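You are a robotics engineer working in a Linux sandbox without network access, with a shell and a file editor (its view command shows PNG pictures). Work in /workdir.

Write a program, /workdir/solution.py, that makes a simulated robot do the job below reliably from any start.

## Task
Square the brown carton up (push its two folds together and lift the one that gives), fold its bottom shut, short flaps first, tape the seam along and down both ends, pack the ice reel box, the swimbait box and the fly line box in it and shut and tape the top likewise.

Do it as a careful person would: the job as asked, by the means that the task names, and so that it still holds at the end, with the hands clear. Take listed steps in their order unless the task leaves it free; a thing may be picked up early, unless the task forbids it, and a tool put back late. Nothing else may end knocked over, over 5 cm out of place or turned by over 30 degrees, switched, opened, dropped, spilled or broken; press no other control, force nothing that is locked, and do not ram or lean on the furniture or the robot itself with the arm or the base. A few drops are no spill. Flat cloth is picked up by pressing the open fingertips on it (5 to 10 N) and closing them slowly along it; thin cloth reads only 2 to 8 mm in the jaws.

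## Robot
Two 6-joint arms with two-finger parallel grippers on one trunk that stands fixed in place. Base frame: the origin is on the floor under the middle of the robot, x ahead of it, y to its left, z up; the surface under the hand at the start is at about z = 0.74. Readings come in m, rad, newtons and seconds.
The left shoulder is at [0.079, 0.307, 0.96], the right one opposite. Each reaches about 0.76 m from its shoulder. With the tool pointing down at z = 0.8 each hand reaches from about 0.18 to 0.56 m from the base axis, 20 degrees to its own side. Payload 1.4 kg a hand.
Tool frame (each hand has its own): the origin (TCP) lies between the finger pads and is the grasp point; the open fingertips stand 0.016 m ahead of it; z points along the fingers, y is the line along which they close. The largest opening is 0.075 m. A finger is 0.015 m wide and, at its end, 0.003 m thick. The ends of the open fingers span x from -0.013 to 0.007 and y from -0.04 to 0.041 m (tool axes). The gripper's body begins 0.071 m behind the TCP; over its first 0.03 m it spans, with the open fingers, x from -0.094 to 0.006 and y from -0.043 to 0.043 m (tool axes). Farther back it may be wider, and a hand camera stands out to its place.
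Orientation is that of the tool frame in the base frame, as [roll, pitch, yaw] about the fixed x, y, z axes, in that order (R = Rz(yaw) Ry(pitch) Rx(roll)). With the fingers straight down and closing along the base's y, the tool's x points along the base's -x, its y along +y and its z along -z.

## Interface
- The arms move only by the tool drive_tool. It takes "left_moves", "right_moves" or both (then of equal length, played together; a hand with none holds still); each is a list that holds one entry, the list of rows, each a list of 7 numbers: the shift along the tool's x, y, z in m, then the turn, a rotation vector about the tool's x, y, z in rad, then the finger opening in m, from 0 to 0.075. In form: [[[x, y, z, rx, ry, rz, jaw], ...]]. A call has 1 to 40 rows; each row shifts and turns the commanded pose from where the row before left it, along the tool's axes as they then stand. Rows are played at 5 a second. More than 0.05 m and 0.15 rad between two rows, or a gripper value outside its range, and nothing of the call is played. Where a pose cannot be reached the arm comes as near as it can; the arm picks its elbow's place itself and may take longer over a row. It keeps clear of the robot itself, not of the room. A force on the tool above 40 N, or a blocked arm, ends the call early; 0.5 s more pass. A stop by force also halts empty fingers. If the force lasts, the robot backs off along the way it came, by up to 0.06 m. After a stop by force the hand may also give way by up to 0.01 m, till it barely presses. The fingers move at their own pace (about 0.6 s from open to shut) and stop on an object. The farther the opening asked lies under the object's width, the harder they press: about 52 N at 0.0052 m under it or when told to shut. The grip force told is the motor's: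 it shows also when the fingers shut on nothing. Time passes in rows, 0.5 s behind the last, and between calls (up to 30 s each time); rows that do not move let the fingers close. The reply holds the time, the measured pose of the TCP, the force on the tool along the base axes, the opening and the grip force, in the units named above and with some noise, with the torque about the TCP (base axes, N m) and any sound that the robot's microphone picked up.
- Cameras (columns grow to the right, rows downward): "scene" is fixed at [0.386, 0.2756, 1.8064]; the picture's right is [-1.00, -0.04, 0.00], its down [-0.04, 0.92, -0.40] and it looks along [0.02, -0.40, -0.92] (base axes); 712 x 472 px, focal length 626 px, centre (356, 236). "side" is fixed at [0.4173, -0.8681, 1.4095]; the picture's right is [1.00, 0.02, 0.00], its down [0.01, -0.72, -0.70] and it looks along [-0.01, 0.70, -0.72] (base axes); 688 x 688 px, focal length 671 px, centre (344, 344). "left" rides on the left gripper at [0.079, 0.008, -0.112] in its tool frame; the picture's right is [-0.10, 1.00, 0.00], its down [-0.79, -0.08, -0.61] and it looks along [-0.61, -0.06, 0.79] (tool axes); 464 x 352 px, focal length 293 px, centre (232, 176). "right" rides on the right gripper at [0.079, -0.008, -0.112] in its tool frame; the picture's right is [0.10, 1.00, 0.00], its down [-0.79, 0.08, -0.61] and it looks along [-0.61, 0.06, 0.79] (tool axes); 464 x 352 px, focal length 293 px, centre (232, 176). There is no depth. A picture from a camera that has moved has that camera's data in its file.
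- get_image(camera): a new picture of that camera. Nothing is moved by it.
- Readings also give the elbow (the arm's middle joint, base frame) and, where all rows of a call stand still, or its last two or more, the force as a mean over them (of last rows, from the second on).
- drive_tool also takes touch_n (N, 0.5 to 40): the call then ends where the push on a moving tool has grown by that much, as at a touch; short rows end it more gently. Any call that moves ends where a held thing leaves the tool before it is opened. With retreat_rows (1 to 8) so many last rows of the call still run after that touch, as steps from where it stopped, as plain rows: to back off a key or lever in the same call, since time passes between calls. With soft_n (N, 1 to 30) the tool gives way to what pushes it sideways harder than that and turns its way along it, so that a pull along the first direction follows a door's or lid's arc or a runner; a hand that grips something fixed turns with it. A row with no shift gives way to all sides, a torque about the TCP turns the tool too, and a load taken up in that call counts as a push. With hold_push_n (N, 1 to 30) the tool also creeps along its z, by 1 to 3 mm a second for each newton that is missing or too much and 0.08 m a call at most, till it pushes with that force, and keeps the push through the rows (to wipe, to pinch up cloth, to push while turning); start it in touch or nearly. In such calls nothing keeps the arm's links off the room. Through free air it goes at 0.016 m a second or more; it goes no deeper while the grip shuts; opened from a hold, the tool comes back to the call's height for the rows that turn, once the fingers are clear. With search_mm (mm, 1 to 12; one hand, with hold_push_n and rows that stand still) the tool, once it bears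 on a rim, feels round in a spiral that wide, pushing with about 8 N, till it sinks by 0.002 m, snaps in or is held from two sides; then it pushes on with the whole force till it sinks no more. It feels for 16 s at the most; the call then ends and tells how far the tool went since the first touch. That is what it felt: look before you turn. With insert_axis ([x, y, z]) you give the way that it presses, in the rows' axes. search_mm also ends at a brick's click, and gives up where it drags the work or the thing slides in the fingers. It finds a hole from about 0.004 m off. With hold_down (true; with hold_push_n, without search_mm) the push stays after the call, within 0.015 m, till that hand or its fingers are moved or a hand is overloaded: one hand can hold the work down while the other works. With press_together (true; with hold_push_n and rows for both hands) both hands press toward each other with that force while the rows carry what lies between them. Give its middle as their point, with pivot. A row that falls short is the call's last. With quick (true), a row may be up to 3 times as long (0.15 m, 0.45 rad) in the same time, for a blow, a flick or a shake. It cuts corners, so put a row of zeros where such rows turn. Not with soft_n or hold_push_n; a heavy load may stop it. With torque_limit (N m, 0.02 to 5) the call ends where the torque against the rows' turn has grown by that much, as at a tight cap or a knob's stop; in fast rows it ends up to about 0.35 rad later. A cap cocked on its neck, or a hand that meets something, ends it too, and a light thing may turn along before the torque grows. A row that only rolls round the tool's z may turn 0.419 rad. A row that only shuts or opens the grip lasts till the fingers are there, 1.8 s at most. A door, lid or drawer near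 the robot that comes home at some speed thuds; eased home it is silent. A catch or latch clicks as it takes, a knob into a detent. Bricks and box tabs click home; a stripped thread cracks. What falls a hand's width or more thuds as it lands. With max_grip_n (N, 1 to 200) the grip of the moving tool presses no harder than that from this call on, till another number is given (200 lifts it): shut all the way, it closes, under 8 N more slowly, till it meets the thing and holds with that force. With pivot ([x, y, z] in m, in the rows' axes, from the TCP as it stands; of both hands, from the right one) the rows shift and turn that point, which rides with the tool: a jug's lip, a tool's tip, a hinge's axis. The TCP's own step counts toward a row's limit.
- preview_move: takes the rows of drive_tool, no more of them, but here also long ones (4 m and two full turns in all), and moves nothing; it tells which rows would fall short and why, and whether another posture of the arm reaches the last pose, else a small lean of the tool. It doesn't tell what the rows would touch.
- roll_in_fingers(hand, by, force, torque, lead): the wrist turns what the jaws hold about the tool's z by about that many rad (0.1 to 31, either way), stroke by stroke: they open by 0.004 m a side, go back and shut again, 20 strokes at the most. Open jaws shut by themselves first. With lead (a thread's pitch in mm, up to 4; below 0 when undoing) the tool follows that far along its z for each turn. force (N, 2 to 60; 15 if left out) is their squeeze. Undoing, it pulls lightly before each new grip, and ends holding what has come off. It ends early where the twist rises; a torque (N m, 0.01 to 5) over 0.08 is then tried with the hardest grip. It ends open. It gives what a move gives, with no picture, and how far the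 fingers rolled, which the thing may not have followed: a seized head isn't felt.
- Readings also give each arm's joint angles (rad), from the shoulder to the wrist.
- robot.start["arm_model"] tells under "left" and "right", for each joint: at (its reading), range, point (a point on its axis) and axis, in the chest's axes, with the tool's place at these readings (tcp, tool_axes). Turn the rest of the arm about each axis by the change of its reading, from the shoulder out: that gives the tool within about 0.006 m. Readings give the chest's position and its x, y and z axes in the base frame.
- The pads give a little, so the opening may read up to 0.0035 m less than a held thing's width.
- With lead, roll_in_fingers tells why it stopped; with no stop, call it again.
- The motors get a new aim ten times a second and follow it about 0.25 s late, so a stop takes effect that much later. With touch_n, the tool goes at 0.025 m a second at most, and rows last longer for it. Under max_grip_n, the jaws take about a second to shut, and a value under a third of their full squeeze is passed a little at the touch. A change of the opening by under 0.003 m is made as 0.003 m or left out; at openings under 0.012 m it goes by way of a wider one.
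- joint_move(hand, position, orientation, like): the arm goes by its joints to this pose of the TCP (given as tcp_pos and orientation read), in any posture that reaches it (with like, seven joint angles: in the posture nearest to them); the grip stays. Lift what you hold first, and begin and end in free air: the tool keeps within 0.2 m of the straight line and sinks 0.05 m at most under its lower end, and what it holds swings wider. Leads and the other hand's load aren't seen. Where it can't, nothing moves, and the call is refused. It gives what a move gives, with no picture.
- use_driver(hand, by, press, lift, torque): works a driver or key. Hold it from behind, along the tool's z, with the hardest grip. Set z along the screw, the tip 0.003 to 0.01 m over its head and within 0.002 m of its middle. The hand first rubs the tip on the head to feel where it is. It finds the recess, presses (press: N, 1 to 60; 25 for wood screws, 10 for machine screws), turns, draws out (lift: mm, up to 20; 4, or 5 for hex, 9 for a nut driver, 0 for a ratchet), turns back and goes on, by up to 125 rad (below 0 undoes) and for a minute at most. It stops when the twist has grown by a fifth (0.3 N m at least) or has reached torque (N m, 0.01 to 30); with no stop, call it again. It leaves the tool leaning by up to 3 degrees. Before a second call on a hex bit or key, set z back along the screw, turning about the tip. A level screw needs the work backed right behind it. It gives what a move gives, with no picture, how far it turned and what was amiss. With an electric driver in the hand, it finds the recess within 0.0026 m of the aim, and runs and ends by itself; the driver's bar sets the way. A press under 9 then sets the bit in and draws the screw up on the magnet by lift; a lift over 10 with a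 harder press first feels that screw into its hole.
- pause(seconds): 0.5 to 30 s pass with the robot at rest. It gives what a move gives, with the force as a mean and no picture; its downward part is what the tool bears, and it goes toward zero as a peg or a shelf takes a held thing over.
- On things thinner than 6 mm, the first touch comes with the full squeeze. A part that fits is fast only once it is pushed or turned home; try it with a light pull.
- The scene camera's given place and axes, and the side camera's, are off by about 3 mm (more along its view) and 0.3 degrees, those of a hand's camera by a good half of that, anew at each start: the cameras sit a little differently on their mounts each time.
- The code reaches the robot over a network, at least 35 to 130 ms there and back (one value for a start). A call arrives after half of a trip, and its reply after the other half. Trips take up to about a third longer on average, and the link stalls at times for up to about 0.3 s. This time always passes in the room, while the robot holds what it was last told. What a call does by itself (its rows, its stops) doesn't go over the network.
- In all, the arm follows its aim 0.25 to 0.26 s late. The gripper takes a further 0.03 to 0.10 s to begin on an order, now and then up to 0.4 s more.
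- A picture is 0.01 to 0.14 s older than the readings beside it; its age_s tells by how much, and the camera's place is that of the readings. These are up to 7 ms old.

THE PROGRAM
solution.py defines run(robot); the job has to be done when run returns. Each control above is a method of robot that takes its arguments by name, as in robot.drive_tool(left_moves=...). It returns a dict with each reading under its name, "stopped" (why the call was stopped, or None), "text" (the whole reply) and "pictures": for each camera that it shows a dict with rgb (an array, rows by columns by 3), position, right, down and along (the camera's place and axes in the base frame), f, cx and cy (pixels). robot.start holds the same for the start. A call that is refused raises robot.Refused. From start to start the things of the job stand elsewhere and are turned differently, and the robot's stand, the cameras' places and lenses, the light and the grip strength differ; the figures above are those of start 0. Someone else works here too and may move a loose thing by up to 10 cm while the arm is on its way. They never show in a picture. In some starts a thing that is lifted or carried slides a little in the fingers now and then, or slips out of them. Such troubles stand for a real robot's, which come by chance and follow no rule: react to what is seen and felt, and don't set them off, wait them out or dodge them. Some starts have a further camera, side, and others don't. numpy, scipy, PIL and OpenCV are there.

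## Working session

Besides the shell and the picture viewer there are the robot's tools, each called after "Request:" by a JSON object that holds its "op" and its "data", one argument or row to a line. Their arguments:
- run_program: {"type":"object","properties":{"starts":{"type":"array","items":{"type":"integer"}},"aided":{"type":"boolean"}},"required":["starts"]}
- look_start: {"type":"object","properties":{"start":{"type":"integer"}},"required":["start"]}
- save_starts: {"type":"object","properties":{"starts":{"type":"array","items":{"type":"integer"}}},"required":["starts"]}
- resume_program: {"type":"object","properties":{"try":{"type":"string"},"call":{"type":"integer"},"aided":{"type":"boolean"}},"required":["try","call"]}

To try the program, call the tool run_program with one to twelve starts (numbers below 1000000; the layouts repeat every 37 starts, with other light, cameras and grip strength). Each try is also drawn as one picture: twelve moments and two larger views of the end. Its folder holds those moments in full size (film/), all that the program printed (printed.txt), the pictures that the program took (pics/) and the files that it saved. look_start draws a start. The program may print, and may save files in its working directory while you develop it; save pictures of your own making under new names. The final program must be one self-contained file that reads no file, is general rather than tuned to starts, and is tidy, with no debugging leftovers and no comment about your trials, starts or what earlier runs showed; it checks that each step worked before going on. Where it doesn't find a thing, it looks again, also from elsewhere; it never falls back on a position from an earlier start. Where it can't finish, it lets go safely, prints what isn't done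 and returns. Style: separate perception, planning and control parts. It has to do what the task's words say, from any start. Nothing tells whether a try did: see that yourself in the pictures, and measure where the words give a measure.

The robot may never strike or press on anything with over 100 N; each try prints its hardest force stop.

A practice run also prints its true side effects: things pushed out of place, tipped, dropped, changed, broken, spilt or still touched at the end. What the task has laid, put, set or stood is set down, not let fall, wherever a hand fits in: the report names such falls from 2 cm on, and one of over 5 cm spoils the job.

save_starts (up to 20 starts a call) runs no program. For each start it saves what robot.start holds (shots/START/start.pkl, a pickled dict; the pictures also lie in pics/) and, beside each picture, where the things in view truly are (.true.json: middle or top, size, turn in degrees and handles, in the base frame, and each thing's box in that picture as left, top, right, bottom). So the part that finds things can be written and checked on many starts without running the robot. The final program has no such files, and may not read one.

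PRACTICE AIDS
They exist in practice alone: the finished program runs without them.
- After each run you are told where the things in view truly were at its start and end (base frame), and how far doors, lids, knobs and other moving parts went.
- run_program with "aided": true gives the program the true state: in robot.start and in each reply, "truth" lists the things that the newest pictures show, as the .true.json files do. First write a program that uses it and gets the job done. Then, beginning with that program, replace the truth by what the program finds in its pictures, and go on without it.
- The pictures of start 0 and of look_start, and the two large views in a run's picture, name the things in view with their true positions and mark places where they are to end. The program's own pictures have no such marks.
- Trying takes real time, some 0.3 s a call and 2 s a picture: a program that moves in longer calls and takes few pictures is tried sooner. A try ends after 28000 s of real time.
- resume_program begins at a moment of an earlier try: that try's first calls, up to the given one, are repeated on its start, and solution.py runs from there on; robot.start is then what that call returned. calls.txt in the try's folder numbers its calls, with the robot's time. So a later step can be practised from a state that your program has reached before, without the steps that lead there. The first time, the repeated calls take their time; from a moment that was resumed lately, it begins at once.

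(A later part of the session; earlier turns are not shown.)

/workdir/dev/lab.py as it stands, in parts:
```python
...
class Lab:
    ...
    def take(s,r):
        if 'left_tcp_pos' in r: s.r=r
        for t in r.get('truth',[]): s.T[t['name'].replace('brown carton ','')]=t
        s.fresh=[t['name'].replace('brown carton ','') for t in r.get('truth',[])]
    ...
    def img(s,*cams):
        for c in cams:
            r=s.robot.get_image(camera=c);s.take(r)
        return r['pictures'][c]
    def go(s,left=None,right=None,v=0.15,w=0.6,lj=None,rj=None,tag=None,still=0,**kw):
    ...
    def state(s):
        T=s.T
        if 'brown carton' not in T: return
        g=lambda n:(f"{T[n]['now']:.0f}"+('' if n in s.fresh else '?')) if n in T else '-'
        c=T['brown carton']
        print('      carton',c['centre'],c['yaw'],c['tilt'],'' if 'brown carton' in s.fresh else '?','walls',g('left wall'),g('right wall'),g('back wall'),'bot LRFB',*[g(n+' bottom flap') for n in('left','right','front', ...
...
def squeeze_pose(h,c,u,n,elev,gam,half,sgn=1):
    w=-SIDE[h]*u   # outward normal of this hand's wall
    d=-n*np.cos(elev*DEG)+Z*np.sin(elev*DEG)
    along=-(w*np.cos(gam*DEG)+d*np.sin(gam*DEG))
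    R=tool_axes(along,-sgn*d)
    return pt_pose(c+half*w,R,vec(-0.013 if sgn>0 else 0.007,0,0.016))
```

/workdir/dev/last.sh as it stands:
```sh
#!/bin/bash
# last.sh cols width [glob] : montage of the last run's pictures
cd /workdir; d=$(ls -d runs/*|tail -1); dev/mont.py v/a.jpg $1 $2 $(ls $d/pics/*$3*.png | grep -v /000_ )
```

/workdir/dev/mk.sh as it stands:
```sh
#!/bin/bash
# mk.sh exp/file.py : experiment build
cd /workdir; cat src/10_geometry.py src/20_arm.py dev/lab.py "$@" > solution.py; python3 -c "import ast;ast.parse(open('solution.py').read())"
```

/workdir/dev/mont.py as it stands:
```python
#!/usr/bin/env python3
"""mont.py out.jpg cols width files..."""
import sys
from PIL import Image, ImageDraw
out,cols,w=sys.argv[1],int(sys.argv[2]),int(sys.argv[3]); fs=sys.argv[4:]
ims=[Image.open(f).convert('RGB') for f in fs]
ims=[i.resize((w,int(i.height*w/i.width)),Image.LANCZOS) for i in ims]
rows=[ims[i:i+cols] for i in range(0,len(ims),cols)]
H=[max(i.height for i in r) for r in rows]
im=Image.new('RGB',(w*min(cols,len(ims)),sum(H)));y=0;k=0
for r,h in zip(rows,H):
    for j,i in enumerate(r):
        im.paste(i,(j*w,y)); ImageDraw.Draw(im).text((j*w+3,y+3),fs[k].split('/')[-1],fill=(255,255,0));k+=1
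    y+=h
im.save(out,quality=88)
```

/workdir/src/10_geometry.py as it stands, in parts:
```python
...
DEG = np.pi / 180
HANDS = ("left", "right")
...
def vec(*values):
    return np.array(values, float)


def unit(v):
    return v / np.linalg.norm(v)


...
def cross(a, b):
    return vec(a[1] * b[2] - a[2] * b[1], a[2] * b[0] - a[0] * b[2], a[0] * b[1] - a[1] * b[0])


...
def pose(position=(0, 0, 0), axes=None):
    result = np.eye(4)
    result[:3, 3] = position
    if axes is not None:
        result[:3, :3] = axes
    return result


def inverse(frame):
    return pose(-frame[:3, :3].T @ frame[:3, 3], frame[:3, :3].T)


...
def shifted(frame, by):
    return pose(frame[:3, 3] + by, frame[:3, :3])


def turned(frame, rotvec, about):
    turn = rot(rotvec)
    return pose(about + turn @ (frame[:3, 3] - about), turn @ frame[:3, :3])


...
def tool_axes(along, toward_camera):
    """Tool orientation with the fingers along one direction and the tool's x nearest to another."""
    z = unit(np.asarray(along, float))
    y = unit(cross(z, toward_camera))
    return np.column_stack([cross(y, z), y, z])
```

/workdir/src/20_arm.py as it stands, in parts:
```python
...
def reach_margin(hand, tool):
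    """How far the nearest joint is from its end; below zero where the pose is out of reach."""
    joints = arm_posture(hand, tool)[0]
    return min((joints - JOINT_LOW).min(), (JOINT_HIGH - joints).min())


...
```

```bash
cd /workdir; cat src/10_geometry.py src/20_arm.py; cat exp/sq6.py exp/sq7.py exp/sq8.py
```

```text
import cv2
import numpy as np
from scipy import ndimage, optimize
from scipy.spatial.transform import Rotation

# ----------------------------------------------------------------------------------------------
# Geometry: poses are 4 x 4 matrices in the base frame, lengths in m, angles in rad
# ----------------------------------------------------------------------------------------------

X, Y, Z = np.eye(3)
DEG = np.pi / 180
HANDS = ("left", "right")
SIDE = {"left": 1.0, "right": -1.0}


def vec(*values):
    return np.array(values, float)


def unit(v):
    return v / np.linalg.norm(v)


def wrap(angle, period=2 * np.pi):
    return (angle + period / 2) % period - period / 2


def cross(a, b):
    return vec(a[1] * b[2] - a[2] * b[1], a[2] * b[0] - a[0] * b[2], a[0] * b[1] - a[1] * b[0])


def rot(rotvec):
    return cv2.Rodrigues(np.asarray(rotvec, float))[0]


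def rotvec_of(matrix):
    return Rotation.from_matrix(matrix[:3, :3]).as_rotvec()


def pose(position=(0, 0, 0), axes=None):
    result = np.eye(4)
    result[:3, 3] = position
    if axes is not None:
        result[:3, :3] = axes
    return result


def inverse(frame):
    return pose(-frame[:3, :3].T @ frame[:3, 3], frame[:3, :3].T)


def apply(frame, points):
    return np.asarray(points, float) @ frame[:3, :3].T + frame[:3, 3]


def shifted(frame, by):
    return pose(frame[:3, 3] + by, frame[:3, :3])


def turned(frame, rotvec, about):
    turn = rot(rotvec)
    return pose(about + turn @ (frame[:3, 3] - about), turn @ frame[:3, :3])


def between(first, second, share):
    turn = rotvec_of(first[:3, :3].T @ second[:3, :3])
    return pose(first[:3, 3] + share * (second[:3, 3] - first[:3, 3]), first[:3, :3] @ rot(share * turn))


def gap(first, second):
    """Distance and angle between two poses."""
    cosine = (np.sum(first[:3, :3] * second[:3, :3]) - 1) / 2
    return np.linalg.norm(second[:3, 3] - first[:3, 3]), np.arccos(np.clip(cosine, -1, 1))


def tool_axes(along, toward_camera):
    """Tool orientation with the fingers along one direction and the tool's x nearest to another."""
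    z = unit(np.asarray(along, float))
    y = unit(cross(z, toward_camera))
    return np.column_stack([cross(y, z), y, z])


# ----------------------------------------------------------------------------------------------
# The arm's kinematics
# ----------------------------------------------------------------------------------------------

ARM_BASE = {"left": vec(0.06, 0.3, 0.96), "right": vec(0.06, -0.3, 0.96)}
SHOULDER_OFFSET, UPPER_ARM, FOREARM, FOREARM_BEND, WRIST_LINK = 0.02, 0.264, 0.2522, 0.2403, 0.074
WRIST_IN_TOOL = vec(-0.044, 0, -0.1663)
TIP = vec(-0.003, 0, 0.016)
JOINT_LOW = vec(-2.58, -1.535, 0.30, -1.535, -1.535, -2.059)
JOINT_HIGH = vec(2.58, 2.059, 3.054, 1.535, 1.535, 2.059)


def arm_posture(hand, tool):
    """Joint angles (yaw, shoulder, elbow, wrist pitch, wrist yaw, roll) and the arm's corner points."""
    centre = apply(tool, WRIST_IN_TOOL)
    offset = centre - ARM_BASE[hand]
    yaw = np.arctan2(offset[1], offset[0])
    out = vec(np.cos(yaw), np.sin(yaw), 0)
    along = tool[:3, 2]
    pitch = np.arctan2(along @ out, along[2]) % (2 * np.pi)
    link = np.sin(pitch) * out + np.cos(pitch) * Z
    axis = np.sin(pitch) * Z - np.cos(pitch) * out
    wrist_yaw = np.arctan2(cross(link, along) @ axis, link @ along)
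    roll = np.arctan2(tool[:3, 1] @ axis, -tool[:3, 0] @ axis)
    shoulder = ARM_BASE[hand] + SHOULDER_OFFSET * out
    wrist = centre - WRIST_LINK * link
    span = wrist - shoulder
    cosine = (span @ span - UPPER_ARM ** 2 - FOREARM ** 2) / (2 * UPPER_ARM * FOREARM)
    bend = np.arccos(np.clip(cosine, -1, 1))
    lift = np.arctan2(span @ out, span[2]) - np.arctan2(FOREARM * np.sin(bend), UPPER_ARM + FOREARM * np.cos(bend))
    elbow = shoulder + UPPER_ARM * (np.sin(lift) * out + np.cos(lift) * Z)
    bend += FOREARM_BEND
    joints = vec(yaw, lift, bend - 2 * max(cosine - 1, 0), pitch - lift - bend, wrist_yaw, roll)
    return joints, np.array([shoulder, elbow, wrist, centre])


def reach_margin(hand, tool):
    """How far the nearest joint is from its end; below zero where the pose is out of reach."""
    joints = arm_posture(hand, tool)[0]
    return min((joints - JOINT_LOW).min(), (JOINT_HIGH - joints).min())


def arm_forward(hand, joints):
    """Tool pose for these joint angles, with a point on each joint's axis and the axes."""
    yaw, lift, bend, wrist_pitch, wrist_yaw, roll = joints
    out = vec(np.cos(yaw), np.sin(yaw), 0)
    across = cross(Z, out)

    def in_plane(angle):
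        return np.sin(angle) * out + np.cos(angle) * Z

    pitch = lift + bend + wrist_pitch
    shoulder = ARM_BASE[hand] + SHOULDER_OFFSET * out
    elbow = shoulder + UPPER_ARM * in_plane(lift)
    wrist = elbow + FOREARM * in_plane(lift + bend - FOREARM_BEND)
    centre = wrist + WRIST_LINK * in_plane(pitch)
    axis = in_plane(pitch - np.pi / 2)
    along = rot(axis * wrist_yaw) @ in_plane(pitch)
    axes = tool_axes(along, -axis) @ rot(Z * roll)
    points = np.array([ARM_BASE[hand], shoulder, elbow, wrist, centre, centre])
    return pose(centre - axes @ WRIST_IN_TOOL, axes), points, np.array([Z, across, across, across, axis, along])


def run(robot):
    L=Lab(robot);L.state()
    first=True
    for tl,tr,hr in((35,20,0.008),(35,20,0.0065),(35,20,0.0095)):
        o,u,n=flat(L)
        lf=o-0.11*u;hinge=o+0.11*u;rf=o+0.26*u
        Rl=lean(u,tl,-n);Rr=lean(-u,tr,-n);pt=vec(-0.003,-np.sign(Rr[2,1])*0.0375,0.016)
        PL=lambda d,z:tip_pose(lf-d*u+z*Z,Rl)
        PR=lambda d,z:pt_pose(rf+d*u+z*Z,Rr,pt)
        L.go(left=[PL(.02,.03+.08*first),PL(.02,.02)],right=[PR(.015,.03+.08*first),PR(.015,.02)],lj=0,rj=0.075)
        L.go(left=PL(.02,-.005),right=PR(.015,-.003),v=0.04,tag='down')
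        zl=apply(L.at('left'),TIP)[2]-.74;zr=apply(L.at('right'),pt)[2]-.74;print('---',tl,tr,hr,zl,zr)
        first=False
        L.go(left=[PL(.02,zl+.001),PL(.004,zl+.001),push('left',PL(.004,zl),-8*Z)],right=PR(.015,zr+hr),v=0.04)
        for F,up in ((0,0),(4,0),(14,0.0),(26,0.0),(26,0.004),(26,0.010),(4,0.003)):
            T=PR(-.006,zr+hr+up)
            r=L.go(left=push('left',PL(.004,zl),0.85*F*u-8*Z),right=push('right',T,-F*u,apply(T,pt)),v=0.04)
            print(F,up,r['left_contact_force'],r['right_contact_force'],apply(L.at('left'),TIP),apply(L.at('right'),pt),L.T['left wall']['now'],L.T['brown carton']['centre'],L.T['back wall']['pivot'][2])
            if r['stopped']:return
            if up==0.004:L.img('left','right')
            if L.T['left wall']['now']>5: L.img('left','right','side');return
        L.go(left=PL(.02,.01),right=PR(.015,.02),v=0.04)
def run(robot):
    L=Lab(robot)
    tl,tr,hr=35,20,0.008
    o,u,n=flat(L)
    lf=o-0.11*u;hinge=o+0.11*u;rf=o+0.26*u
    Rl=lean(u,tl,-n);Rr=lean(-u,tr,-n);pt=vec(-0.003,-np.sign(Rr[2,1])*0.0375,0.016)
    PL=lambda d,z:tip_pose(lf-d*u+z*Z,Rl)
    PR=lambda d,z:pt_pose(rf+d*u+z*Z,Rr,pt)
    L.go(left=[PL(.02,.11),PL(.02,.02)],right=[PR(.015,.11),PR(.015,.02)],lj=0,rj=0.075)
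    L.go(left=PL(.02,-.005),right=PR(.015,-.003),v=0.04)
    zl=apply(L.at('left'),TIP)[2]-.74;zr=apply(L.at('right'),pt)[2]-.74
    L.go(left=[PL(.02,zl+.001),PL(.004,zl+.001),push('left',PL(.004,zl),-8*Z)],right=PR(.015,zr+hr),v=0.04)
    def arc(a,F):
        T=PR(-.006-0.15*(1-np.cos(a*DEG)),zr+hr-.005+0.15*np.sin(a*DEG));d=unit(lf-apply(T,pt))
        return push('left',PL(.004,zl),0.85*F*u-8*Z),push('right',T,F*d,apply(T,pt))
    def go(seq,tag):
        P=[arc(*s) for s in seq];L.go(left=[p[0] for p in P],right=[p[1] for p in P],v=0.05,tag=tag)
    go([(2,0),(2,4),(2,26)],'sq')
    go([(6,26),(10,14),(15,6)],'15')
    go([(22,4),(30,2)],'30')
    go([(40,1),(50,0)],'50')
    go([(60,0),(70,0)],'70')
    go([(80,0),(90,0)],'90');L.img('side')
    go([(100,0)],'100');L.img('side')
    go([(90,0),(80,0),(70,0)],'70')
    go([(60,0),(50,0)],'50')
    L.go(right=shifted(L.cmd['right'],0.05*u+0.03*Z),tag='off')
    for i in range(2):L.take(robot.pause(seconds=5));L.state()
    L.img('side')
def run(robot):
    L=Lab(robot)
    o,u,n=flat(L);hinge=o+0.11*u+0.0035*Z
    L.state()
    Rr=lean(-u,20,-n);pt=vec(-0.003,-np.sign(Rr[2,1])*0.0375,0.016)
    def arc(a,dz):
        c=hinge+0.15*(np.cos(a*DEG)*u+np.sin(a*DEG)*Z)
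        return pt_pose(c-0.002*u-dz*Z,Rr,pt)
    L.go(right=arc(88,0.028),v=0.04,tag='press')
    L.go(left=[shifted(L.at('left'),-0.01*u+0.01*Z),shifted(L.at('left'),-0.12*u+0.2*Z-0.08*n)],tag='left off')
    Rr=lean(-u,8,-n)
    for a in(100,115,130,145):
        L.go(right=[arc(a-7,0.012),arc(a,0.012)],v=0.04,tag=f'a{a}')
    L.img('side')
    L.go(right=[arc(a,0.010) for a in(135,120,105)],v=0.04,tag='105')
    L.go(right=[arc(a,0.008) for a in(95,85)],v=0.04,tag='85')
    L.go(right=shifted(L.cmd['right'],0.05*u+0.03*Z),v=0.04,tag='off')
    L.go(right=shifted(L.cmd['right'],0.05*u+0.0*Z),v=0.04,tag='off')
    for i in range(2):L.take(robot.pause(seconds=5));L.state()
    L.img('side')
```

View /workdir/start0/pics/000_side.png

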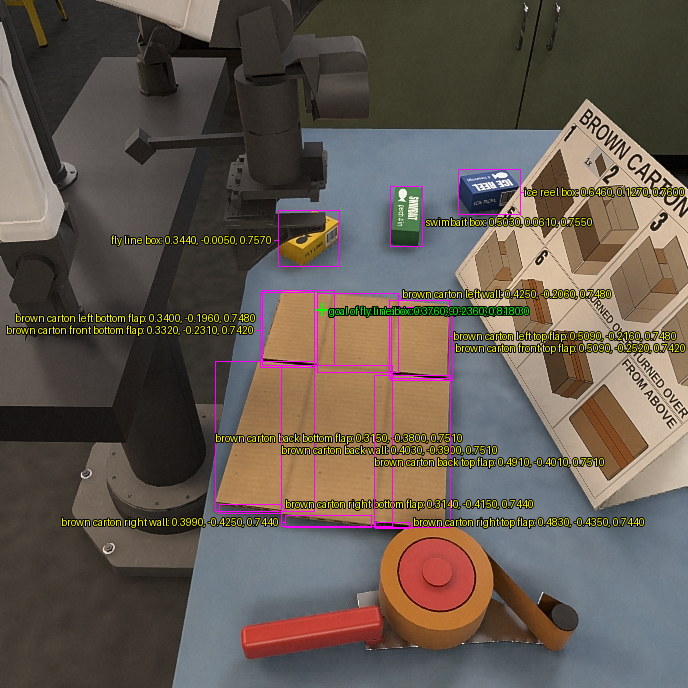

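```bash
cd /workdir; ls runs; ls runs/012*; ls runs/012*/pics; python3 -c "
import json
d=json.load(open('shots/5/pics/000_side.true.json'))
for t in (d if isinstance(d,list) else d.get('things',d)): print(t)
"
```

```text
003_start0
004_start11
005_start5
006_start5
007_start5
008_start5
009_start3
010_start5
011_start5
012_start5
calls.txt
film
film.png
lab.pkl
pics
printed.txt
solution.py
021_side.json
021_side.png
032_side.json
032_side.png
{'name': 'brown carton', 'centre': [0.411, -0.037, 0.742], 'size': [0.22, 0.101, 0.004], 'yaw': -76.0, 'tilt': 0, 'foot_top_z': [0.74, 0.743], 'box': [258, 356, 374, 421]}
{'name': 'ice reel box', 'centre': [0.404, 0.22, 0.76], 'size': [0.085, 0.056, 0.04], 'yaw': -75.0, 'tilt': 0, 'foot_top_z': [0.74, 0.78], 'box': [442, 373, 518, 429]}
{'name': 'brown carton inside', 'top': [0.367, -0.048, 0.818], 'size': [0.208, 0.138], 'yaw': -76.0}
{'name': 'swimbait box', 'centre': [0.392, 0.356, 0.755], 'size': [0.125, 0.045, 0.03], 'yaw': 152.0, 'tilt': 0, 'foot_top_z': [0.74, 0.77], 'box': [544, 366, 619, 454]}
{'name': 'fly line box', 'centre': [0.561, 0.262, 0.757], 'size': [0.09, 0.052, 0.035], 'yaw': 23.0, 'tilt': 0, 'foot_top_z': [0.74, 0.775], 'box': [475, 465, 552, 554]}
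{'name': 'brown carton left bottom flap', 'centre': [0.32, -0.024, 0.748], 'handles': [[0.297, -0.055, 0.749]], 'moves': 'turns', 'axis': [0.25, -0.97, 0.03], 'pivot': [0.357, -0.015, 0.748], 'now': 0.0, 'shut_open': [90.0, 0.0], 'box': [261, 320, 363, 362]}
{'name': 'brown carton front bottom flap', 'centre': [0.325, -0.059, 0.742], 'handles': [[0.287, -0.032, 0.742]], 'moves': 'turns', 'axis': [-0.25, 0.97, 0.0], 'pivot': [0.362, -0.05, 0.742], 'now': 0.0, 'shut_open': [90.0, 0.0], 'box': [257, 326, 261, 361]}
{'name': 'brown carton left wall', 'centre': [0.402, -0.003, 0.748], 'moves': 'turns', 'axis': [-0.97, -0.25, 0.0], 'pivot': [0.421, -0.076, 0.749], 'now': 2.0, 'shut_open': [90.0, 0.0], 'box': [260, 357, 374, 415]}
{'name': 'brown carton back bottom flap', 'centre': [0.362, -0.205, 0.751], 'handles': [[0.342, -0.247, 0.751]], 'moves': 'turns', 'axis': [0.25, -0.97, 0.0], 'pivot': [0.399, -0.195, 0.751], 'now': 0.0, 'shut_open': [90.0, 0.0], 'box': [103, 322, 257, 370]}
{'name': 'brown carton left top flap', 'centre': [0.484, 0.018, 0.748], 'handles': [[0.513, 0.025, 0.748]], 'moves': 'turns', 'axis': [-0.25, 0.97, -0.03], 'pivot': [0.447, 0.008, 0.748], 'now': 0.0, 'shut_open': [90.0, 0.0], 'box': [262, 408, 378, 463]}
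{'name': 'brown carton back wall', 'centre': [0.448, -0.183, 0.751], 'moves': 'turns', 'axis': [-0.97, -0.25, 0.0], 'pivot': [0.475, -0.289, 0.749], 'now': 178.0, 'shut_open': [90.0, 0.0], 'box': [89, 359, 261, 431]}
{'name': 'brown carton right bottom flap', 'centre': [0.374, -0.238, 0.744], 'handles': [[0.339, -0.222, 0.744]], 'moves': 'turns', 'axis': [-0.25, 0.97, -0.03], 'pivot': [0.411, -0.228, 0.744], 'now': -0.0, 'shut_open': [90.0, 0.0]}
{'name': 'brown carton front top flap', 'centre': [0.497, -0.015, 0.742], 'handles': [[0.526, -0.008, 0.742]], 'moves': 'turns', 'axis': [0.25, -0.97, 0.0], 'pivot': [0.46, -0.025, 0.742], 'now': 0.0, 'shut_open': [90.0, 0.0], 'box': [208, 420, 378, 474]}
{'name': 'brown carton right wall', 'centre': [0.456, -0.217, 0.744], 'moves': 'turns', 'axis': [-0.97, -0.25, 0.0], 'pivot': [0.438, -0.144, 0.743], 'now': 2.0, 'shut_open': [90.0, 0.0]}
{'name': 'brown carton back top flap', 'centre': [0.534, -0.161, 0.751], 'handles': [[0.563, -0.153, 0.751]], 'moves': 'turns', 'axis': [-0.25, 0.97, 0.0], 'pivot': [0.497, -0.17, 0.751], 'now': 0.0, 'shut_open': [90.0, 0.0], 'box': [83, 417, 259, 480]}
{'name': 'brown carton right top flap', 'centre': [0.539, -0.196, 0.744], 'handles': [[0.568, -0.188, 0.744]], 'moves': 'turns', 'axis': [0.25, -0.97, 0.03], 'pivot': [0.502, -0.205, 0.744], 'now': -0.0, 'shut_open': [90.0, 0.0], 'box': [138, 470, 203, 476]}
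```

```bash
cd /workdir; cat >> dev/lab.py <<'EOF'
def carton(L):
    """true frame: x left->right wall, z bottom->top, origin centre of the four walls"""
    T=L.T;c=np.mean([T[k]['centre'] for k in('brown carton','left wall','right wall','back wall')],0)
    t=-unit(np.array(T['left wall']['axis'],float));u=np.array(T['front bottom flap']['axis'],float)*-1
    t2=unit(np.mean([T[k+' top flap']['pivot'] for k in('left','right','front','back')],0)-np.mean([T[k+' bottom flap']['pivot'] for k in('left','right','front','back')],0))
    u=unit(u-t2*(u@t2))
    return pose(c,np.column_stack([u,cross(t2,u),t2]))
def desc(C): return f"c{C[:3,3]} u{C[:3,0]} top{C[:3,2]}"
def roll(L,C,e0,e1,target,gam=35,sq=0.010,sgn=-1,lift=0.02,pics=()):
    """C: true frame; target: function share-> frame"""
    u=C[:3,0]*(-1 if C[1,0]>0 else 1);u=unit(u*vec(1,1,0));n=cross(Z,u);c=C[:3,3]
    P=lambda h,half:squeeze_pose(h,c,u,n,e0,gam,half,sgn)
    L.go(left=[shifted(P('left',.14),.12*Z),P('left',.135)],right=[shifted(P('right',.14),.12*Z),P('right',.135)],lj=.075,rj=.075,tag='beside')
    L.go(left=P('left',.11-sq),right=P('right',.11-sq),v=0.04,tag='squeezed');print(desc(carton(L)))
    if pics:L.img(*pics)
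    rel={h:inverse(C)@L.cmd[h] for h in HANDS}
    for seg in target:
        print('margins',[round(min(reach_margin(h,F@rel[h]) for F in seg),2) for h in HANDS])
        L.go(left=[F@rel['left'] for F in seg],right=[F@rel['right'] for F in seg],v=0.08,w=0.4,tag='carry');print(desc(carton(L)),'want',desc(seg[-1]))
        if pics:L.img(*pics)
    u=seg[-1][:3,0]*(-1 if seg[-1][1,0]>0 else 1)
    L.go(left=shifted(L.cmd['left'],-0.035*u),right=shifted(L.cmd['right'],0.035*u),v=0.04,tag='released');print(desc(carton(L)))
EOF
cat > exp/r1.py <<'EOF'
def run(robot):
    L=Lab(robot);L.img('side');L.state();C=carton(L);print(desc(C))
    u=unit(C[:3,0]*vec(1,1,0));c=C[:3,3]
    def F(s,z):
        T=turned(C,-u*s*90*DEG,c);T=turned(T,Z*s*(-15*DEG),c)
        return pose(vec(c[0]+s*(0.40-c[0]),c[1]+s*(-.03-c[1]),z),T[:3,:3])
    segs=[[F(0,0.87)],[F(s,0.74+0.16) for s in(.15,.3,.5)],[F(s,0.74+0.155) for s in(.65,.8,1)],[F(1,0.74+0.124)]]
    roll(L,C,30,120,segs,pics=('side',))
    L.go(left=shifted(L.cmd['left'],0.03*Y+0.1*Z),right=shifted(L.cmd['right'],-0.03*Y+0.1*Z),tag='away')
    L.img('side','scene')
EOF
dev/mk.sh exp/r1.py; tail -3 runs/012_start5/calls.txt
```

```text
21 43.8 s pause
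22 49.4 s pause
23 49.5 s get_image
```

Request:
{"op": "resume_program", "data": {
  "try": "012_start5",
  "call": 20,
  "aided": true
}}

```text
start 5: the program ran to its end; ended at 54 s after 16 calls; force stops 0; side effects: none; picture: runs/013_start5/film.png
truly, at the start (base frame, m): brown carton middle [0.411, -0.037, 0.742], turned -76.0 degrees; ice reel box middle [0.404, 0.22, 0.76], turned -75.0 degrees; brown carton inside top [0.367, -0.048, 0.818], turned -76.0 degrees; swimbait box middle [0.392, 0.356, 0.755], turned 152.0 degrees; fly line box middle [0.561, 0.262, 0.757], turned 23.0 degrees; brown carton left bottom flap middle [0.32, -0.024, 0.748], turned to 0.0 degrees (shut 90.0, open 0.0); brown carton front bottom flap middle [0.325, -0.059, 0.742], turned to 0.0 degrees (shut 90.0, open 0.0); brown carton left wall middle [0.402, -0.003, 0.748], turned to 2.0 degrees (shut 90.0, open 0.0); brown carton back bottom flap middle [0.362, -0.205, 0.751], turned to 0.0 degrees (shut 90.0, open 0.0); brown carton left top flap middle [0.484, 0.018, 0.748], turned to 0.0 degrees (shut 90.0, open 0.0); brown carton back wall middle [0.448, -0.183, 0.751], turned to 178.0 degrees (shut 90.0, open 0.0); brown carton right bottom flap middle [0.374, -0.238, 0.744], turned to -0.0 degrees (shut 90.0, open 0.0); brown carton front top flap middle [0.497, -0.015, 0.742], turned to 0.0 degrees (shut 90.0, open 0.0); brown carton right wall middle [0.456, -0.217, 0.744], turned to 2.0 degrees (shut 90.0, open 0.0); brown carton back top flap middle [0.534, -0.161, 0.751], turned to 0.0 degrees (shut 90.0, open 0.0); brown carton right top flap middle [0.539, -0.196, 0.744], turned to -0.0 degrees (shut 90.0, open 0.0)
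truly, at the end (base frame, m): brown carton middle [0.406, -0.02, 0.742], turned -75.0 degrees; ice reel box middle [0.404, 0.22, 0.76], turned -75.0 degrees; brown carton inside top [0.363, -0.032, 0.818], turned -75.0 degrees; swimbait box middle [0.392, 0.356, 0.755], turned 152.0 degrees; fly line box middle [0.561, 0.262, 0.757], turned 23.0 degrees; brown carton left top flap middle [0.46, 0.103, 0.818], turned to 1.1 degrees (shut 90.0, open 0.0); brown carton right wall middle [0.438, -0.135, 0.818], turned to 84.4 degrees (shut 90.0, open 0.0); brown carton right bottom flap middle [0.356, -0.157, 0.818], turned to -0.0 degrees (shut 90.0, open 0.0); brown carton left wall middle [0.378, 0.081, 0.819], turned to 84.4 degrees (shut 90.0, open 0.0); brown carton right top flap middle [0.52, -0.112, 0.818], turned to -0.0 degrees (shut 90.0, open 0.0); brown carton back top flap middle [0.496, -0.01, 0.895], turned to 0.0 degrees (shut 90.0, open 0.0); brown carton back wall middle [0.41, -0.034, 0.895], turned to 95.6 degrees (shut 90.0, open 0.0); brown carton back bottom flap middle [0.324, -0.057, 0.895], turned to 0.0 degrees (shut 90.0, open 0.0); brown carton left bottom flap middle [0.296, 0.059, 0.819], turned to 0.0 degrees (shut 90.0, open 0.0); red tape gun middle [0.412, -0.398, 0.769], turned 10.0 degrees; brown carton front top flap middle [0.492, 0.004, 0.742], turned to 0.0 degrees (shut 90.0, open 0.0)
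truly, parts that move: brown carton left bottom flap turns from 90 (shut) to 0 (open) degrees: 0 at the start, 0 to 0 on the way, 0 at the end; brown carton front bottom flap turns from 90 (shut) to 0 (open) degrees: 0 at the start, 0 to 0 on the way, 0 at the end; brown carton left wall turns from 90 (shut) to 0 (open) degrees: 2 at the start, 2 to 135 on the way, 84.4 at the end; brown carton back bottom flap turns from 90 (shut) to 0 (open) degrees: 0 at the start, 0 to 0 on the way, 0 at the end; brown carton left top flap turns from 90 (shut) to 0 (open) degrees: 0 at the start, 0 to 1.1 on the way, 1.1 at the end; brown carton back wall turns from 90 (shut) to 0 (open) degrees: 178 at the start, 45 to 178 on the way, 95.6 at the end; brown carton right bottom flap turns from 90 (shut) to 0 (open) degrees: -0 at the start, -0 to -0 on the way, -0 at the end; brown carton front top flap turns from 90 (shut) to 0 (open) degrees: 0 at the start, 0 to 0 on the way, 0 at the end
gins [np.float64(0.18), np.float64(0.3)]
carry t=44.7 | l p[0.365 0.12  0.92 ] e[0.9 1.8 5.6] 1.6d F[0.6, -0.7, -1.0] g0.0747 | r p[ 0.444 -0.168  0.891] e[ 0.1 -0.6 -3.9] 0.3d F[0.0, 0.5, -1.1] g0.075
      carton [0.406, -0.02, 0.742] -75.0 0  walls 85 85 95 bot LRFB 0 -0 0 0 top 1 -0 0 0
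c[ 0.408 -0.026  0.819] u[ 0.267 -0.964 -0.   ] top[0.964 0.267 0.   ] want c[ 0.408 -0.026  0.87 ] u[ 0.267 -0.964  0.   ] top[0.964 0.267 0.   ]
margins [np.float64(0.18), np.float64(0.39)]
carry t=47.5 | l p[0.413 0.126 0.941] e[0.9 1.  6.9] 1.8d F[-0.8, -1.1, 0.5] g0.0747 | r p[ 0.439 -0.17   0.919] e[-0.5  0.1  0.1] 0.6d F[-1.3, 1.2, -0.2] g0.075
      carton [0.406, -0.02, 0.742] -75.0 0  walls 85 85 95 bot LRFB 0 -0 0 0 top 1 -0 0 0
c[ 0.408 -0.026  0.819] u[ 0.267 -0.964 -0.   ] top[0.964 0.267 0.   ] want c[ 0.404 -0.028  0.9  ] u[ 0.139 -0.99   0.   ] top[ 0.7    0.098 -0.707]
margins [np.float64(0.14), np.float64(0.07)]
carry t=50.2 | l p[0.445 0.122 0.905] e[1.3 1.5 6.8] 1.6d F[-0.6, -1.1, 0.9] g0.0747 | r p[ 0.427 -0.174  0.897] e[ 0.6  1.1 -0.5] 0.6d F[-0.9, -0.5, -0.1] g0.075
      carton [0.406, -0.02, 0.742] -75.0 0  walls 85 85 95 bot LRFB 0 -0 0 0 top 1 -0 0 0
c[ 0.408 -0.026  0.819] u[ 0.267 -0.964 -0.   ] top[0.964 0.267 0.   ] want c[ 0.4   -0.03   0.895] u[ 0.008 -1.    -0.   ] top[-0. -0. -1.]
margins [np.float64(0.22), np.float64(0.15)]
carry t=51.4 | l p[0.445 0.122 0.875] e[1.3 0.8 7.6] 1.4d F[-0.4, -0.1, 0.6] g0.0747 | r p[ 0.426 -0.174  0.867] e[-0.4  1.3  0.4] 0.2d F[0.1, -0.5, 1.4] g0.075
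      carton [0.406, -0.02, 0.742] -75.0 0  walls 84 84 96 bot LRFB 0 -0 0 0 top 1 -0 0 0
c[ 0.408 -0.027  0.819] u[ 0.267 -0.964 -0.   ] top[0.964 0.267 0.   ] want c[ 0.4   -0.03   0.864] u[ 0.008 -1.    -0.   ] top[-0. -0. -1.]
released t=53.1 | l p[0.446 0.157 0.877] e[2.9 0.6 9.4] 1.8d F[0.7, -0.3, 0.0] g0.0747 | r p[ 0.426 -0.208  0.866] e[-0.5  1.9 -0.3] 0.4d F[-0.6, 0.5, 0.4] g0.075
      carton [0.406, -0.02, 0.742] -75.0 0  walls 84 84 96 bot LRFB 0 -0 0? 0 top 1 -0 0 0
c[ 0.408 -0.027  0.819] u[ 0.267 -0.964 -0.   ] top[0.964 0.267 0.   ]
   ! ['right hand out of reach, approached as far as the arm can: row 1 (row 1: joint 4 at its end (1 is at the shoulder); short by 0.006 m and 0.0 rad)']
   stopped None
away t=53.9 | l p[0.445 0.163 0.897] e[0. 0. 0.] 0.0d F[1.1, 0.5, -0.8] g0.0747 | r p[ 0.426 -0.215  0.882] e[0. 0. 0.] 0.0d F[0.5, -0.1, -0.4] g0.075
      carton [0.406, -0.02, 0.742] -75.0 0  walls 84 84 96 bot LRFB 0 -0 0? 0 top 1 -0 0 0
```

```bash
cd /workdir; head -c 1800 runs/013*/printed.txt; dev/last.sh 3 500
```

```text
resumed /workdir/runs/012_start5/lab.pkl
      carton [0.406, -0.02, 0.742] -75.0 0  walls 85 85 95 bot LRFB 0 -0 0 0 top 1 -0 0? 0
c[ 0.408 -0.026  0.819] u[ 0.267 -0.964 -0.   ] top[0.964 0.267 0.   ]
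   ! ['left hand out of reach, approached as far as the arm can: row 16 (row 16: joint 4 at its end (1 is at the shoulder); short by 0.025 m and 0.0 rad)']
   stopped None
beside t=42.1 | l p[0.363 0.122 0.872] e[0. 0. 0.] 0.0d F[0.1, -0.4, 1.5] g0.0747 | r p[ 0.447 -0.175  0.848] e[0. 0. 0.] 0.0d F[-0.4, -0.4, 0.9] g0.075
      carton [0.406, -0.02, 0.742] -75.0 0  walls 85 85 95 bot LRFB 0 -0 0 0 top 1 -0 0 0
   ! ['left hand out of reach, approached as far as the arm can: row 2 (row 2: joint 4 at its end (1 is at the shoulder); short by 0.01 m and 0.017 rad)']
   stopped None
squeezed t=43.2 | l p[0.364 0.118 0.863] e[0. 0. 0.] 0.0d F[-0.8, 0.3, 2.0] g0.0747 | r p[ 0.444 -0.167  0.844] e[0. 0. 0.] 0.0d F[0.2, -0.3, 0.4] g0.075
      carton [0.406, -0.02, 0.742] -75.0 0  walls 85 85 95 bot LRFB 0 -0 0 0 top 1 -0 0 0
c[ 0.408 -0.026  0.819] u[ 0.267 -0.964 -0.   ] top[0.964 0.267 0.   ]
margins [np.float64(0.18), np.float64(0.3)]
carry t=44.7 | l p[0.365 0.12  0.92 ] e[0.9 1.8 5.6] 1.6d F[0.6, -0.7, -1.0] g0.0747 | r p[ 0.444 -0.168  0.891] e[ 0.1 -0.6 -3.9] 0.3d F[0.0, 0.5, -1.1] g0.075
      carton [0.406, -0.02, 0.742] -75.0 0  walls 85 85 95 bot LRFB 0 -0 0 0 top 1 -0 0 0
c[ 0.408 -0.026  0.819] u[ 0.267 -0.964 -0.   ] top[0.964 0.267 0.   ] want c[ 0.408 -0.026  0.87 ] u[ 0.267 -0.964  0.   ] top[0.964 0.267 0.   ]
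margins [np.float64(0.18), np.float64(0.39)]
carry t=47.5 | l p[0.413 0.126 0.941] e[0.9 1.  6.9] 1.8d F[-0.8, -1.1, 0.5] g0.0747 | r p[ 0.439 -0.17   0.919] e[-0.5  0.1  0.1] 0.6d F[-1.3, 1.2, -0.2] g0.075
      carton [0.406, -0.02, 0.742] -75.0 0  wal
```

View /workdir/v/a.jpg

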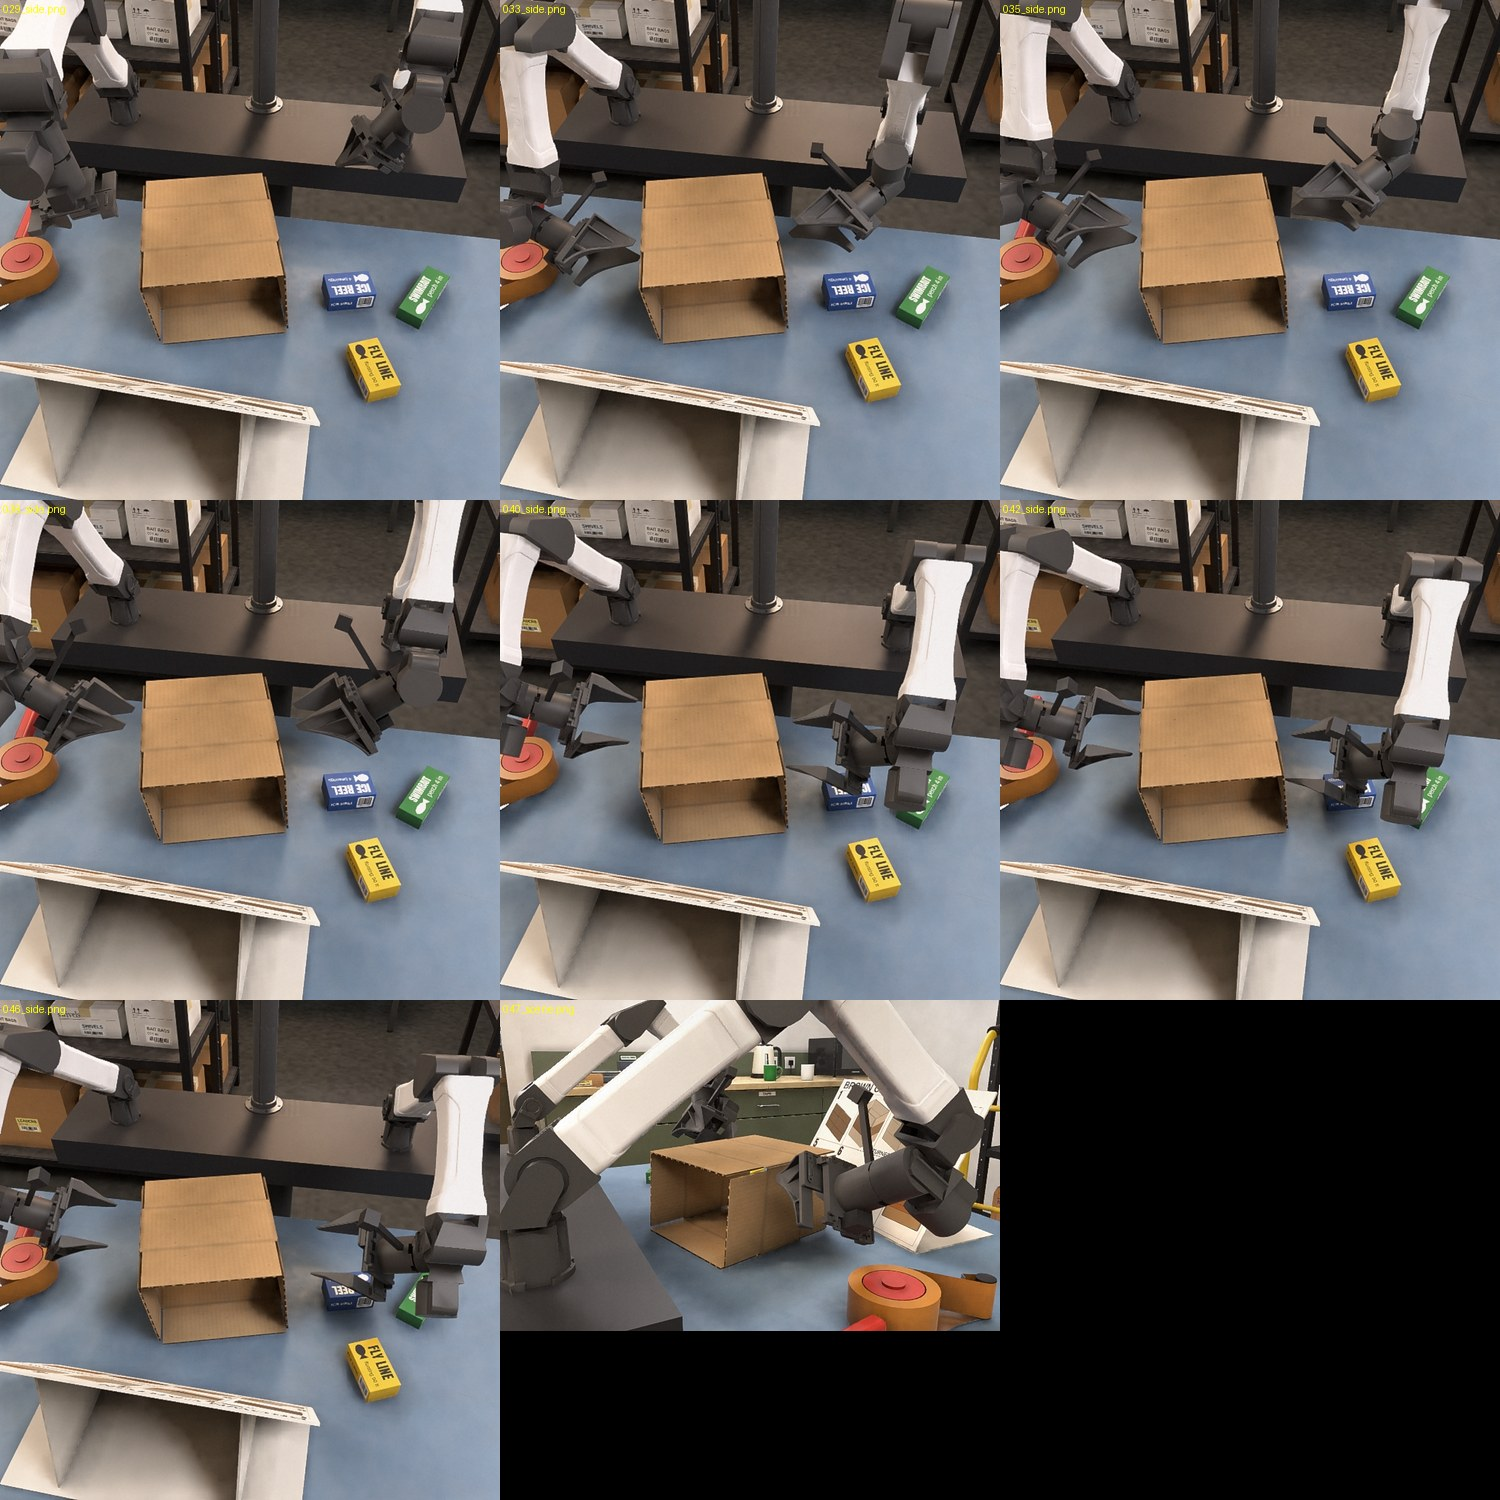

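```bash
cd /workdir; cat > exp/m1.py <<'EOF'
def run(robot):
    L=Lab(robot);out=[]
    p=L.img('side');c=np.array(p['position']);print(c)
    at=vec(0.42,-0.1,1.02);v=unit(c-at)
    k=0
    for along,cam,j in ((Y,cross(Y,v)*np.sign(cross(Y,v)[2]),.075),(Y,v,.075),(Y,v,0.0),(Y,cross(Y,v)*np.sign(cross(Y,v)[2]),0.0)):
        al=unit(Y+0.35*X);al=unit(al-v*(al@v))
        T=pose(at,tool_axes(al,cam));print(reach_margin('right',T))
        r=robot.joint_move(hand='right',position=list(at),orientation=list(Rotation.from_matrix(T[:3,:3]).as_euler('xyz')));L.take(r);L.cmd['right']=T
        L.go(right=T,rj=j,still=4,tag='at')
        p=L.img('side');out.append((p,L.at('right'),L.at('left'),j))
    pickle.dump(out,open('m1.pkl','wb'))
EOF
dev/mk.sh exp/m1.py
```

```text
(no output)
```

Request:
{"op": "run_program", "data": {
  "starts": [5],
  "aided": true
}}

```text
start 5: the program crashed; ended at 3 s after 5 calls; force stops 0; side effects: none; picture: runs/014_start5/film.png
truly, at the start (base frame, m): brown carton middle [0.411, -0.037, 0.742], turned -76.0 degrees; ice reel box middle [0.404, 0.22, 0.76], turned -75.0 degrees; brown carton inside top [0.367, -0.048, 0.818], turned -76.0 degrees; swimbait box middle [0.392, 0.356, 0.755], turned 152.0 degrees; fly line box middle [0.561, 0.262, 0.757], turned 23.0 degrees; brown carton left bottom flap middle [0.32, -0.024, 0.748], turned to 0.0 degrees (shut 90.0, open 0.0); brown carton front bottom flap middle [0.325, -0.059, 0.742], turned to 0.0 degrees (shut 90.0, open 0.0); brown carton left wall middle [0.402, -0.003, 0.748], turned to 2.0 degrees (shut 90.0, open 0.0); brown carton back bottom flap middle [0.362, -0.205, 0.751], turned to 0.0 degrees (shut 90.0, open 0.0); brown carton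 left top flap middle [0.484, 0.018, 0.748], turned to 0.0 degrees (shut 90.0, open 0.0); brown carton back wall middle [0.448, -0.183, 0.751], turned to 178.0 degrees (shut 90.0, open 0.0); brown carton right bottom flap middle [0.374, -0.238, 0.744], turned to -0.0 degrees (shut 90.0, open 0.0); brown carton front top flap middle [0.497, -0.015, 0.742], turned to 0.0 degrees (shut 90.0, open 0.0); brown carton right wall middle [0.456, -0.217, 0.744], turned to 2.0 degrees (shut 90.0, open 0.0); brown carton back top flap middle [0.534, -0.161, 0.751], turned to 0.0 degrees (shut 90.0, open 0.0); brown carton right top flap middle [0.539, -0.196, 0.744], turned to -0.0 degrees (shut 90.0, open 0.0)
truly, at the end (base frame, m): brown carton middle [0.411, -0.037, 0.742], turned -76.0 degrees; ice reel box middle [0.404, 0.22, 0.76], turned -75.0 degrees; brown carton inside top [0.367, -0.048, 0.818], turned -76.0 degrees; swimbait box middle [0.392, 0.356, 0.755], turned 152.0 degrees; fly line box middle [0.561, 0.262, 0.757], turned 23.0 degrees; brown carton back wall middle [0.448, -0.183, 0.751], turned to 178.0 degrees (shut 90.0, open 0.0); brown carton left wall middle [0.402, -0.003, 0.748], turned to 2.0 degrees (shut 90.0, open 0.0); brown carton back bottom flap middle [0.362, -0.205, 0.751], turned to 0.0 degrees (shut 90.0, open 0.0); brown carton front bottom flap middle [0.325, -0.059, 0.742], turned to 0.0 degrees (shut 90.0, open 0.0); brown carton left bottom flap middle [0.32, -0.024, 0.748], turned to 0.0 degrees (shut 90.0, open 0.0); brown carton back top flap middle [0.534, -0.161, 0.751], turned to 0.0 degrees (shut 90.0, open 0.0); brown carton right wall middle [0.456, -0.217, 0.744], turned to 2.0 degrees (shut 90.0, open 0.0); brown carton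 front top flap middle [0.497, -0.015, 0.742], turned to 0.0 degrees (shut 90.0, open 0.0); brown carton left top flap middle [0.484, 0.018, 0.748], turned to 0.0 degrees (shut 90.0, open 0.0); brown carton right bottom flap middle [0.374, -0.238, 0.744], turned to -0.0 degrees (shut 90.0, open 0.0); brown carton right top flap middle [0.539, -0.196, 0.744], turned to -0.0 degrees (shut 90.0, open 0.0)
truly, parts that move: brown carton left bottom flap turns from 90 (shut) to 0 (open) degrees: 0 at the start, 0 to 0 on the way, 0 at the end; brown carton front bottom flap turns from 90 (shut) to 0 (open) degrees: 0 at the start, 0 to 0 on the way, 0 at the end; brown carton left wall turns from 90 (shut) to 0 (open) degrees: 2 at the start, 2 to 2 on the way, 2 at the end; brown carton back bottom flap turns from 90 (shut) to 0 (open) degrees: 0 at the start, 0 to 0 on the way, 0 at the end; brown carton left top flap turns from 90 (shut) to 0 (open) degrees: 0 at the start, 0 to 0 on the way, 0 at the end; brown carton back wall turns from 90 (shut) to 0 (open) degrees: 178 at the start, 178 to 178 on the way, 178 at the end; brown carton right bottom flap turns from 90 (shut) to 0 (open) degrees: -0 at the start, -0 to -0 on the way, -0 at the end; brown carton front top flap turns from 90 (shut) to 0 (open) degrees: 0 at the start, 0 to 0 on the way, 0 at the end
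[1.022 0.133 1.493]
0.3362490836327543
at t=3.0 | r p[ 0.42 -0.1   1.02] e[ 0.1 -0.3 -0.4] 0.6d F[0.8, 0.7, 0.3] g0.075
      carton [0.411, -0.037, 0.742] -76.0 0  walls 2 2 178 bot LRFB 0 -0 0 0 top 0 -0 0 0
-0.4395571683545021
Traceback (most recent call last):
  File "solution.py", line 266, in run
    r=robot.joint_move(hand='right',position=list(at),orientation=list(Rotation.from_matrix(T[:3,:3]).as_euler('xyz')));L.take(r);L.cmd['right']=T
Refused: it found no way there; nothing moved
```

```bash
cd /workdir; cat > exp/m1.py <<'EOF'
def plan(c):
    at=vec(0.45,-0.12,0.98);v=unit(c-at);res=[]
    e1=unit(cross(v,Z));e2=cross(v,e1)
    for kind in(0,1):
        best=max(((reach_margin('right',T),i,T) for i,T in enumerate(pose(at,tool_axes(al,s*(v if kind else cross(al,v)))) for al in [np.cos(a)*e1+np.sin(a)*e2 for a in np.arange(0,360,10)*DEG] for s in(1,-1))))
        print(best[0]);res+=[(best[2],.075),(best[2],0)]
    return res
def run(robot):
    L=Lab(robot);out=[]
    p=L.img('side');c=np.array(p['position']);print(c)
    for T,j in plan(c):
        r=robot.joint_move(hand='right',position=list(T[:3,3]),orientation=list(Rotation.from_matrix(T[:3,:3]).as_euler('xyz')));L.take(r);L.cmd['right']=T
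        L.go(right=T,rj=j,still=4)
        p=L.img('side');out.append((p,L.at('right'),L.at('left'),j))
        pickle.dump(out,open('m1.pkl','wb'))
EOF
dev/mk.sh exp/m1.py; python3 -c "
from solution import *
plan(vec(1.022,.133,1.493))"
```

```text
0.8173001970913683
0.9993247630554225
```

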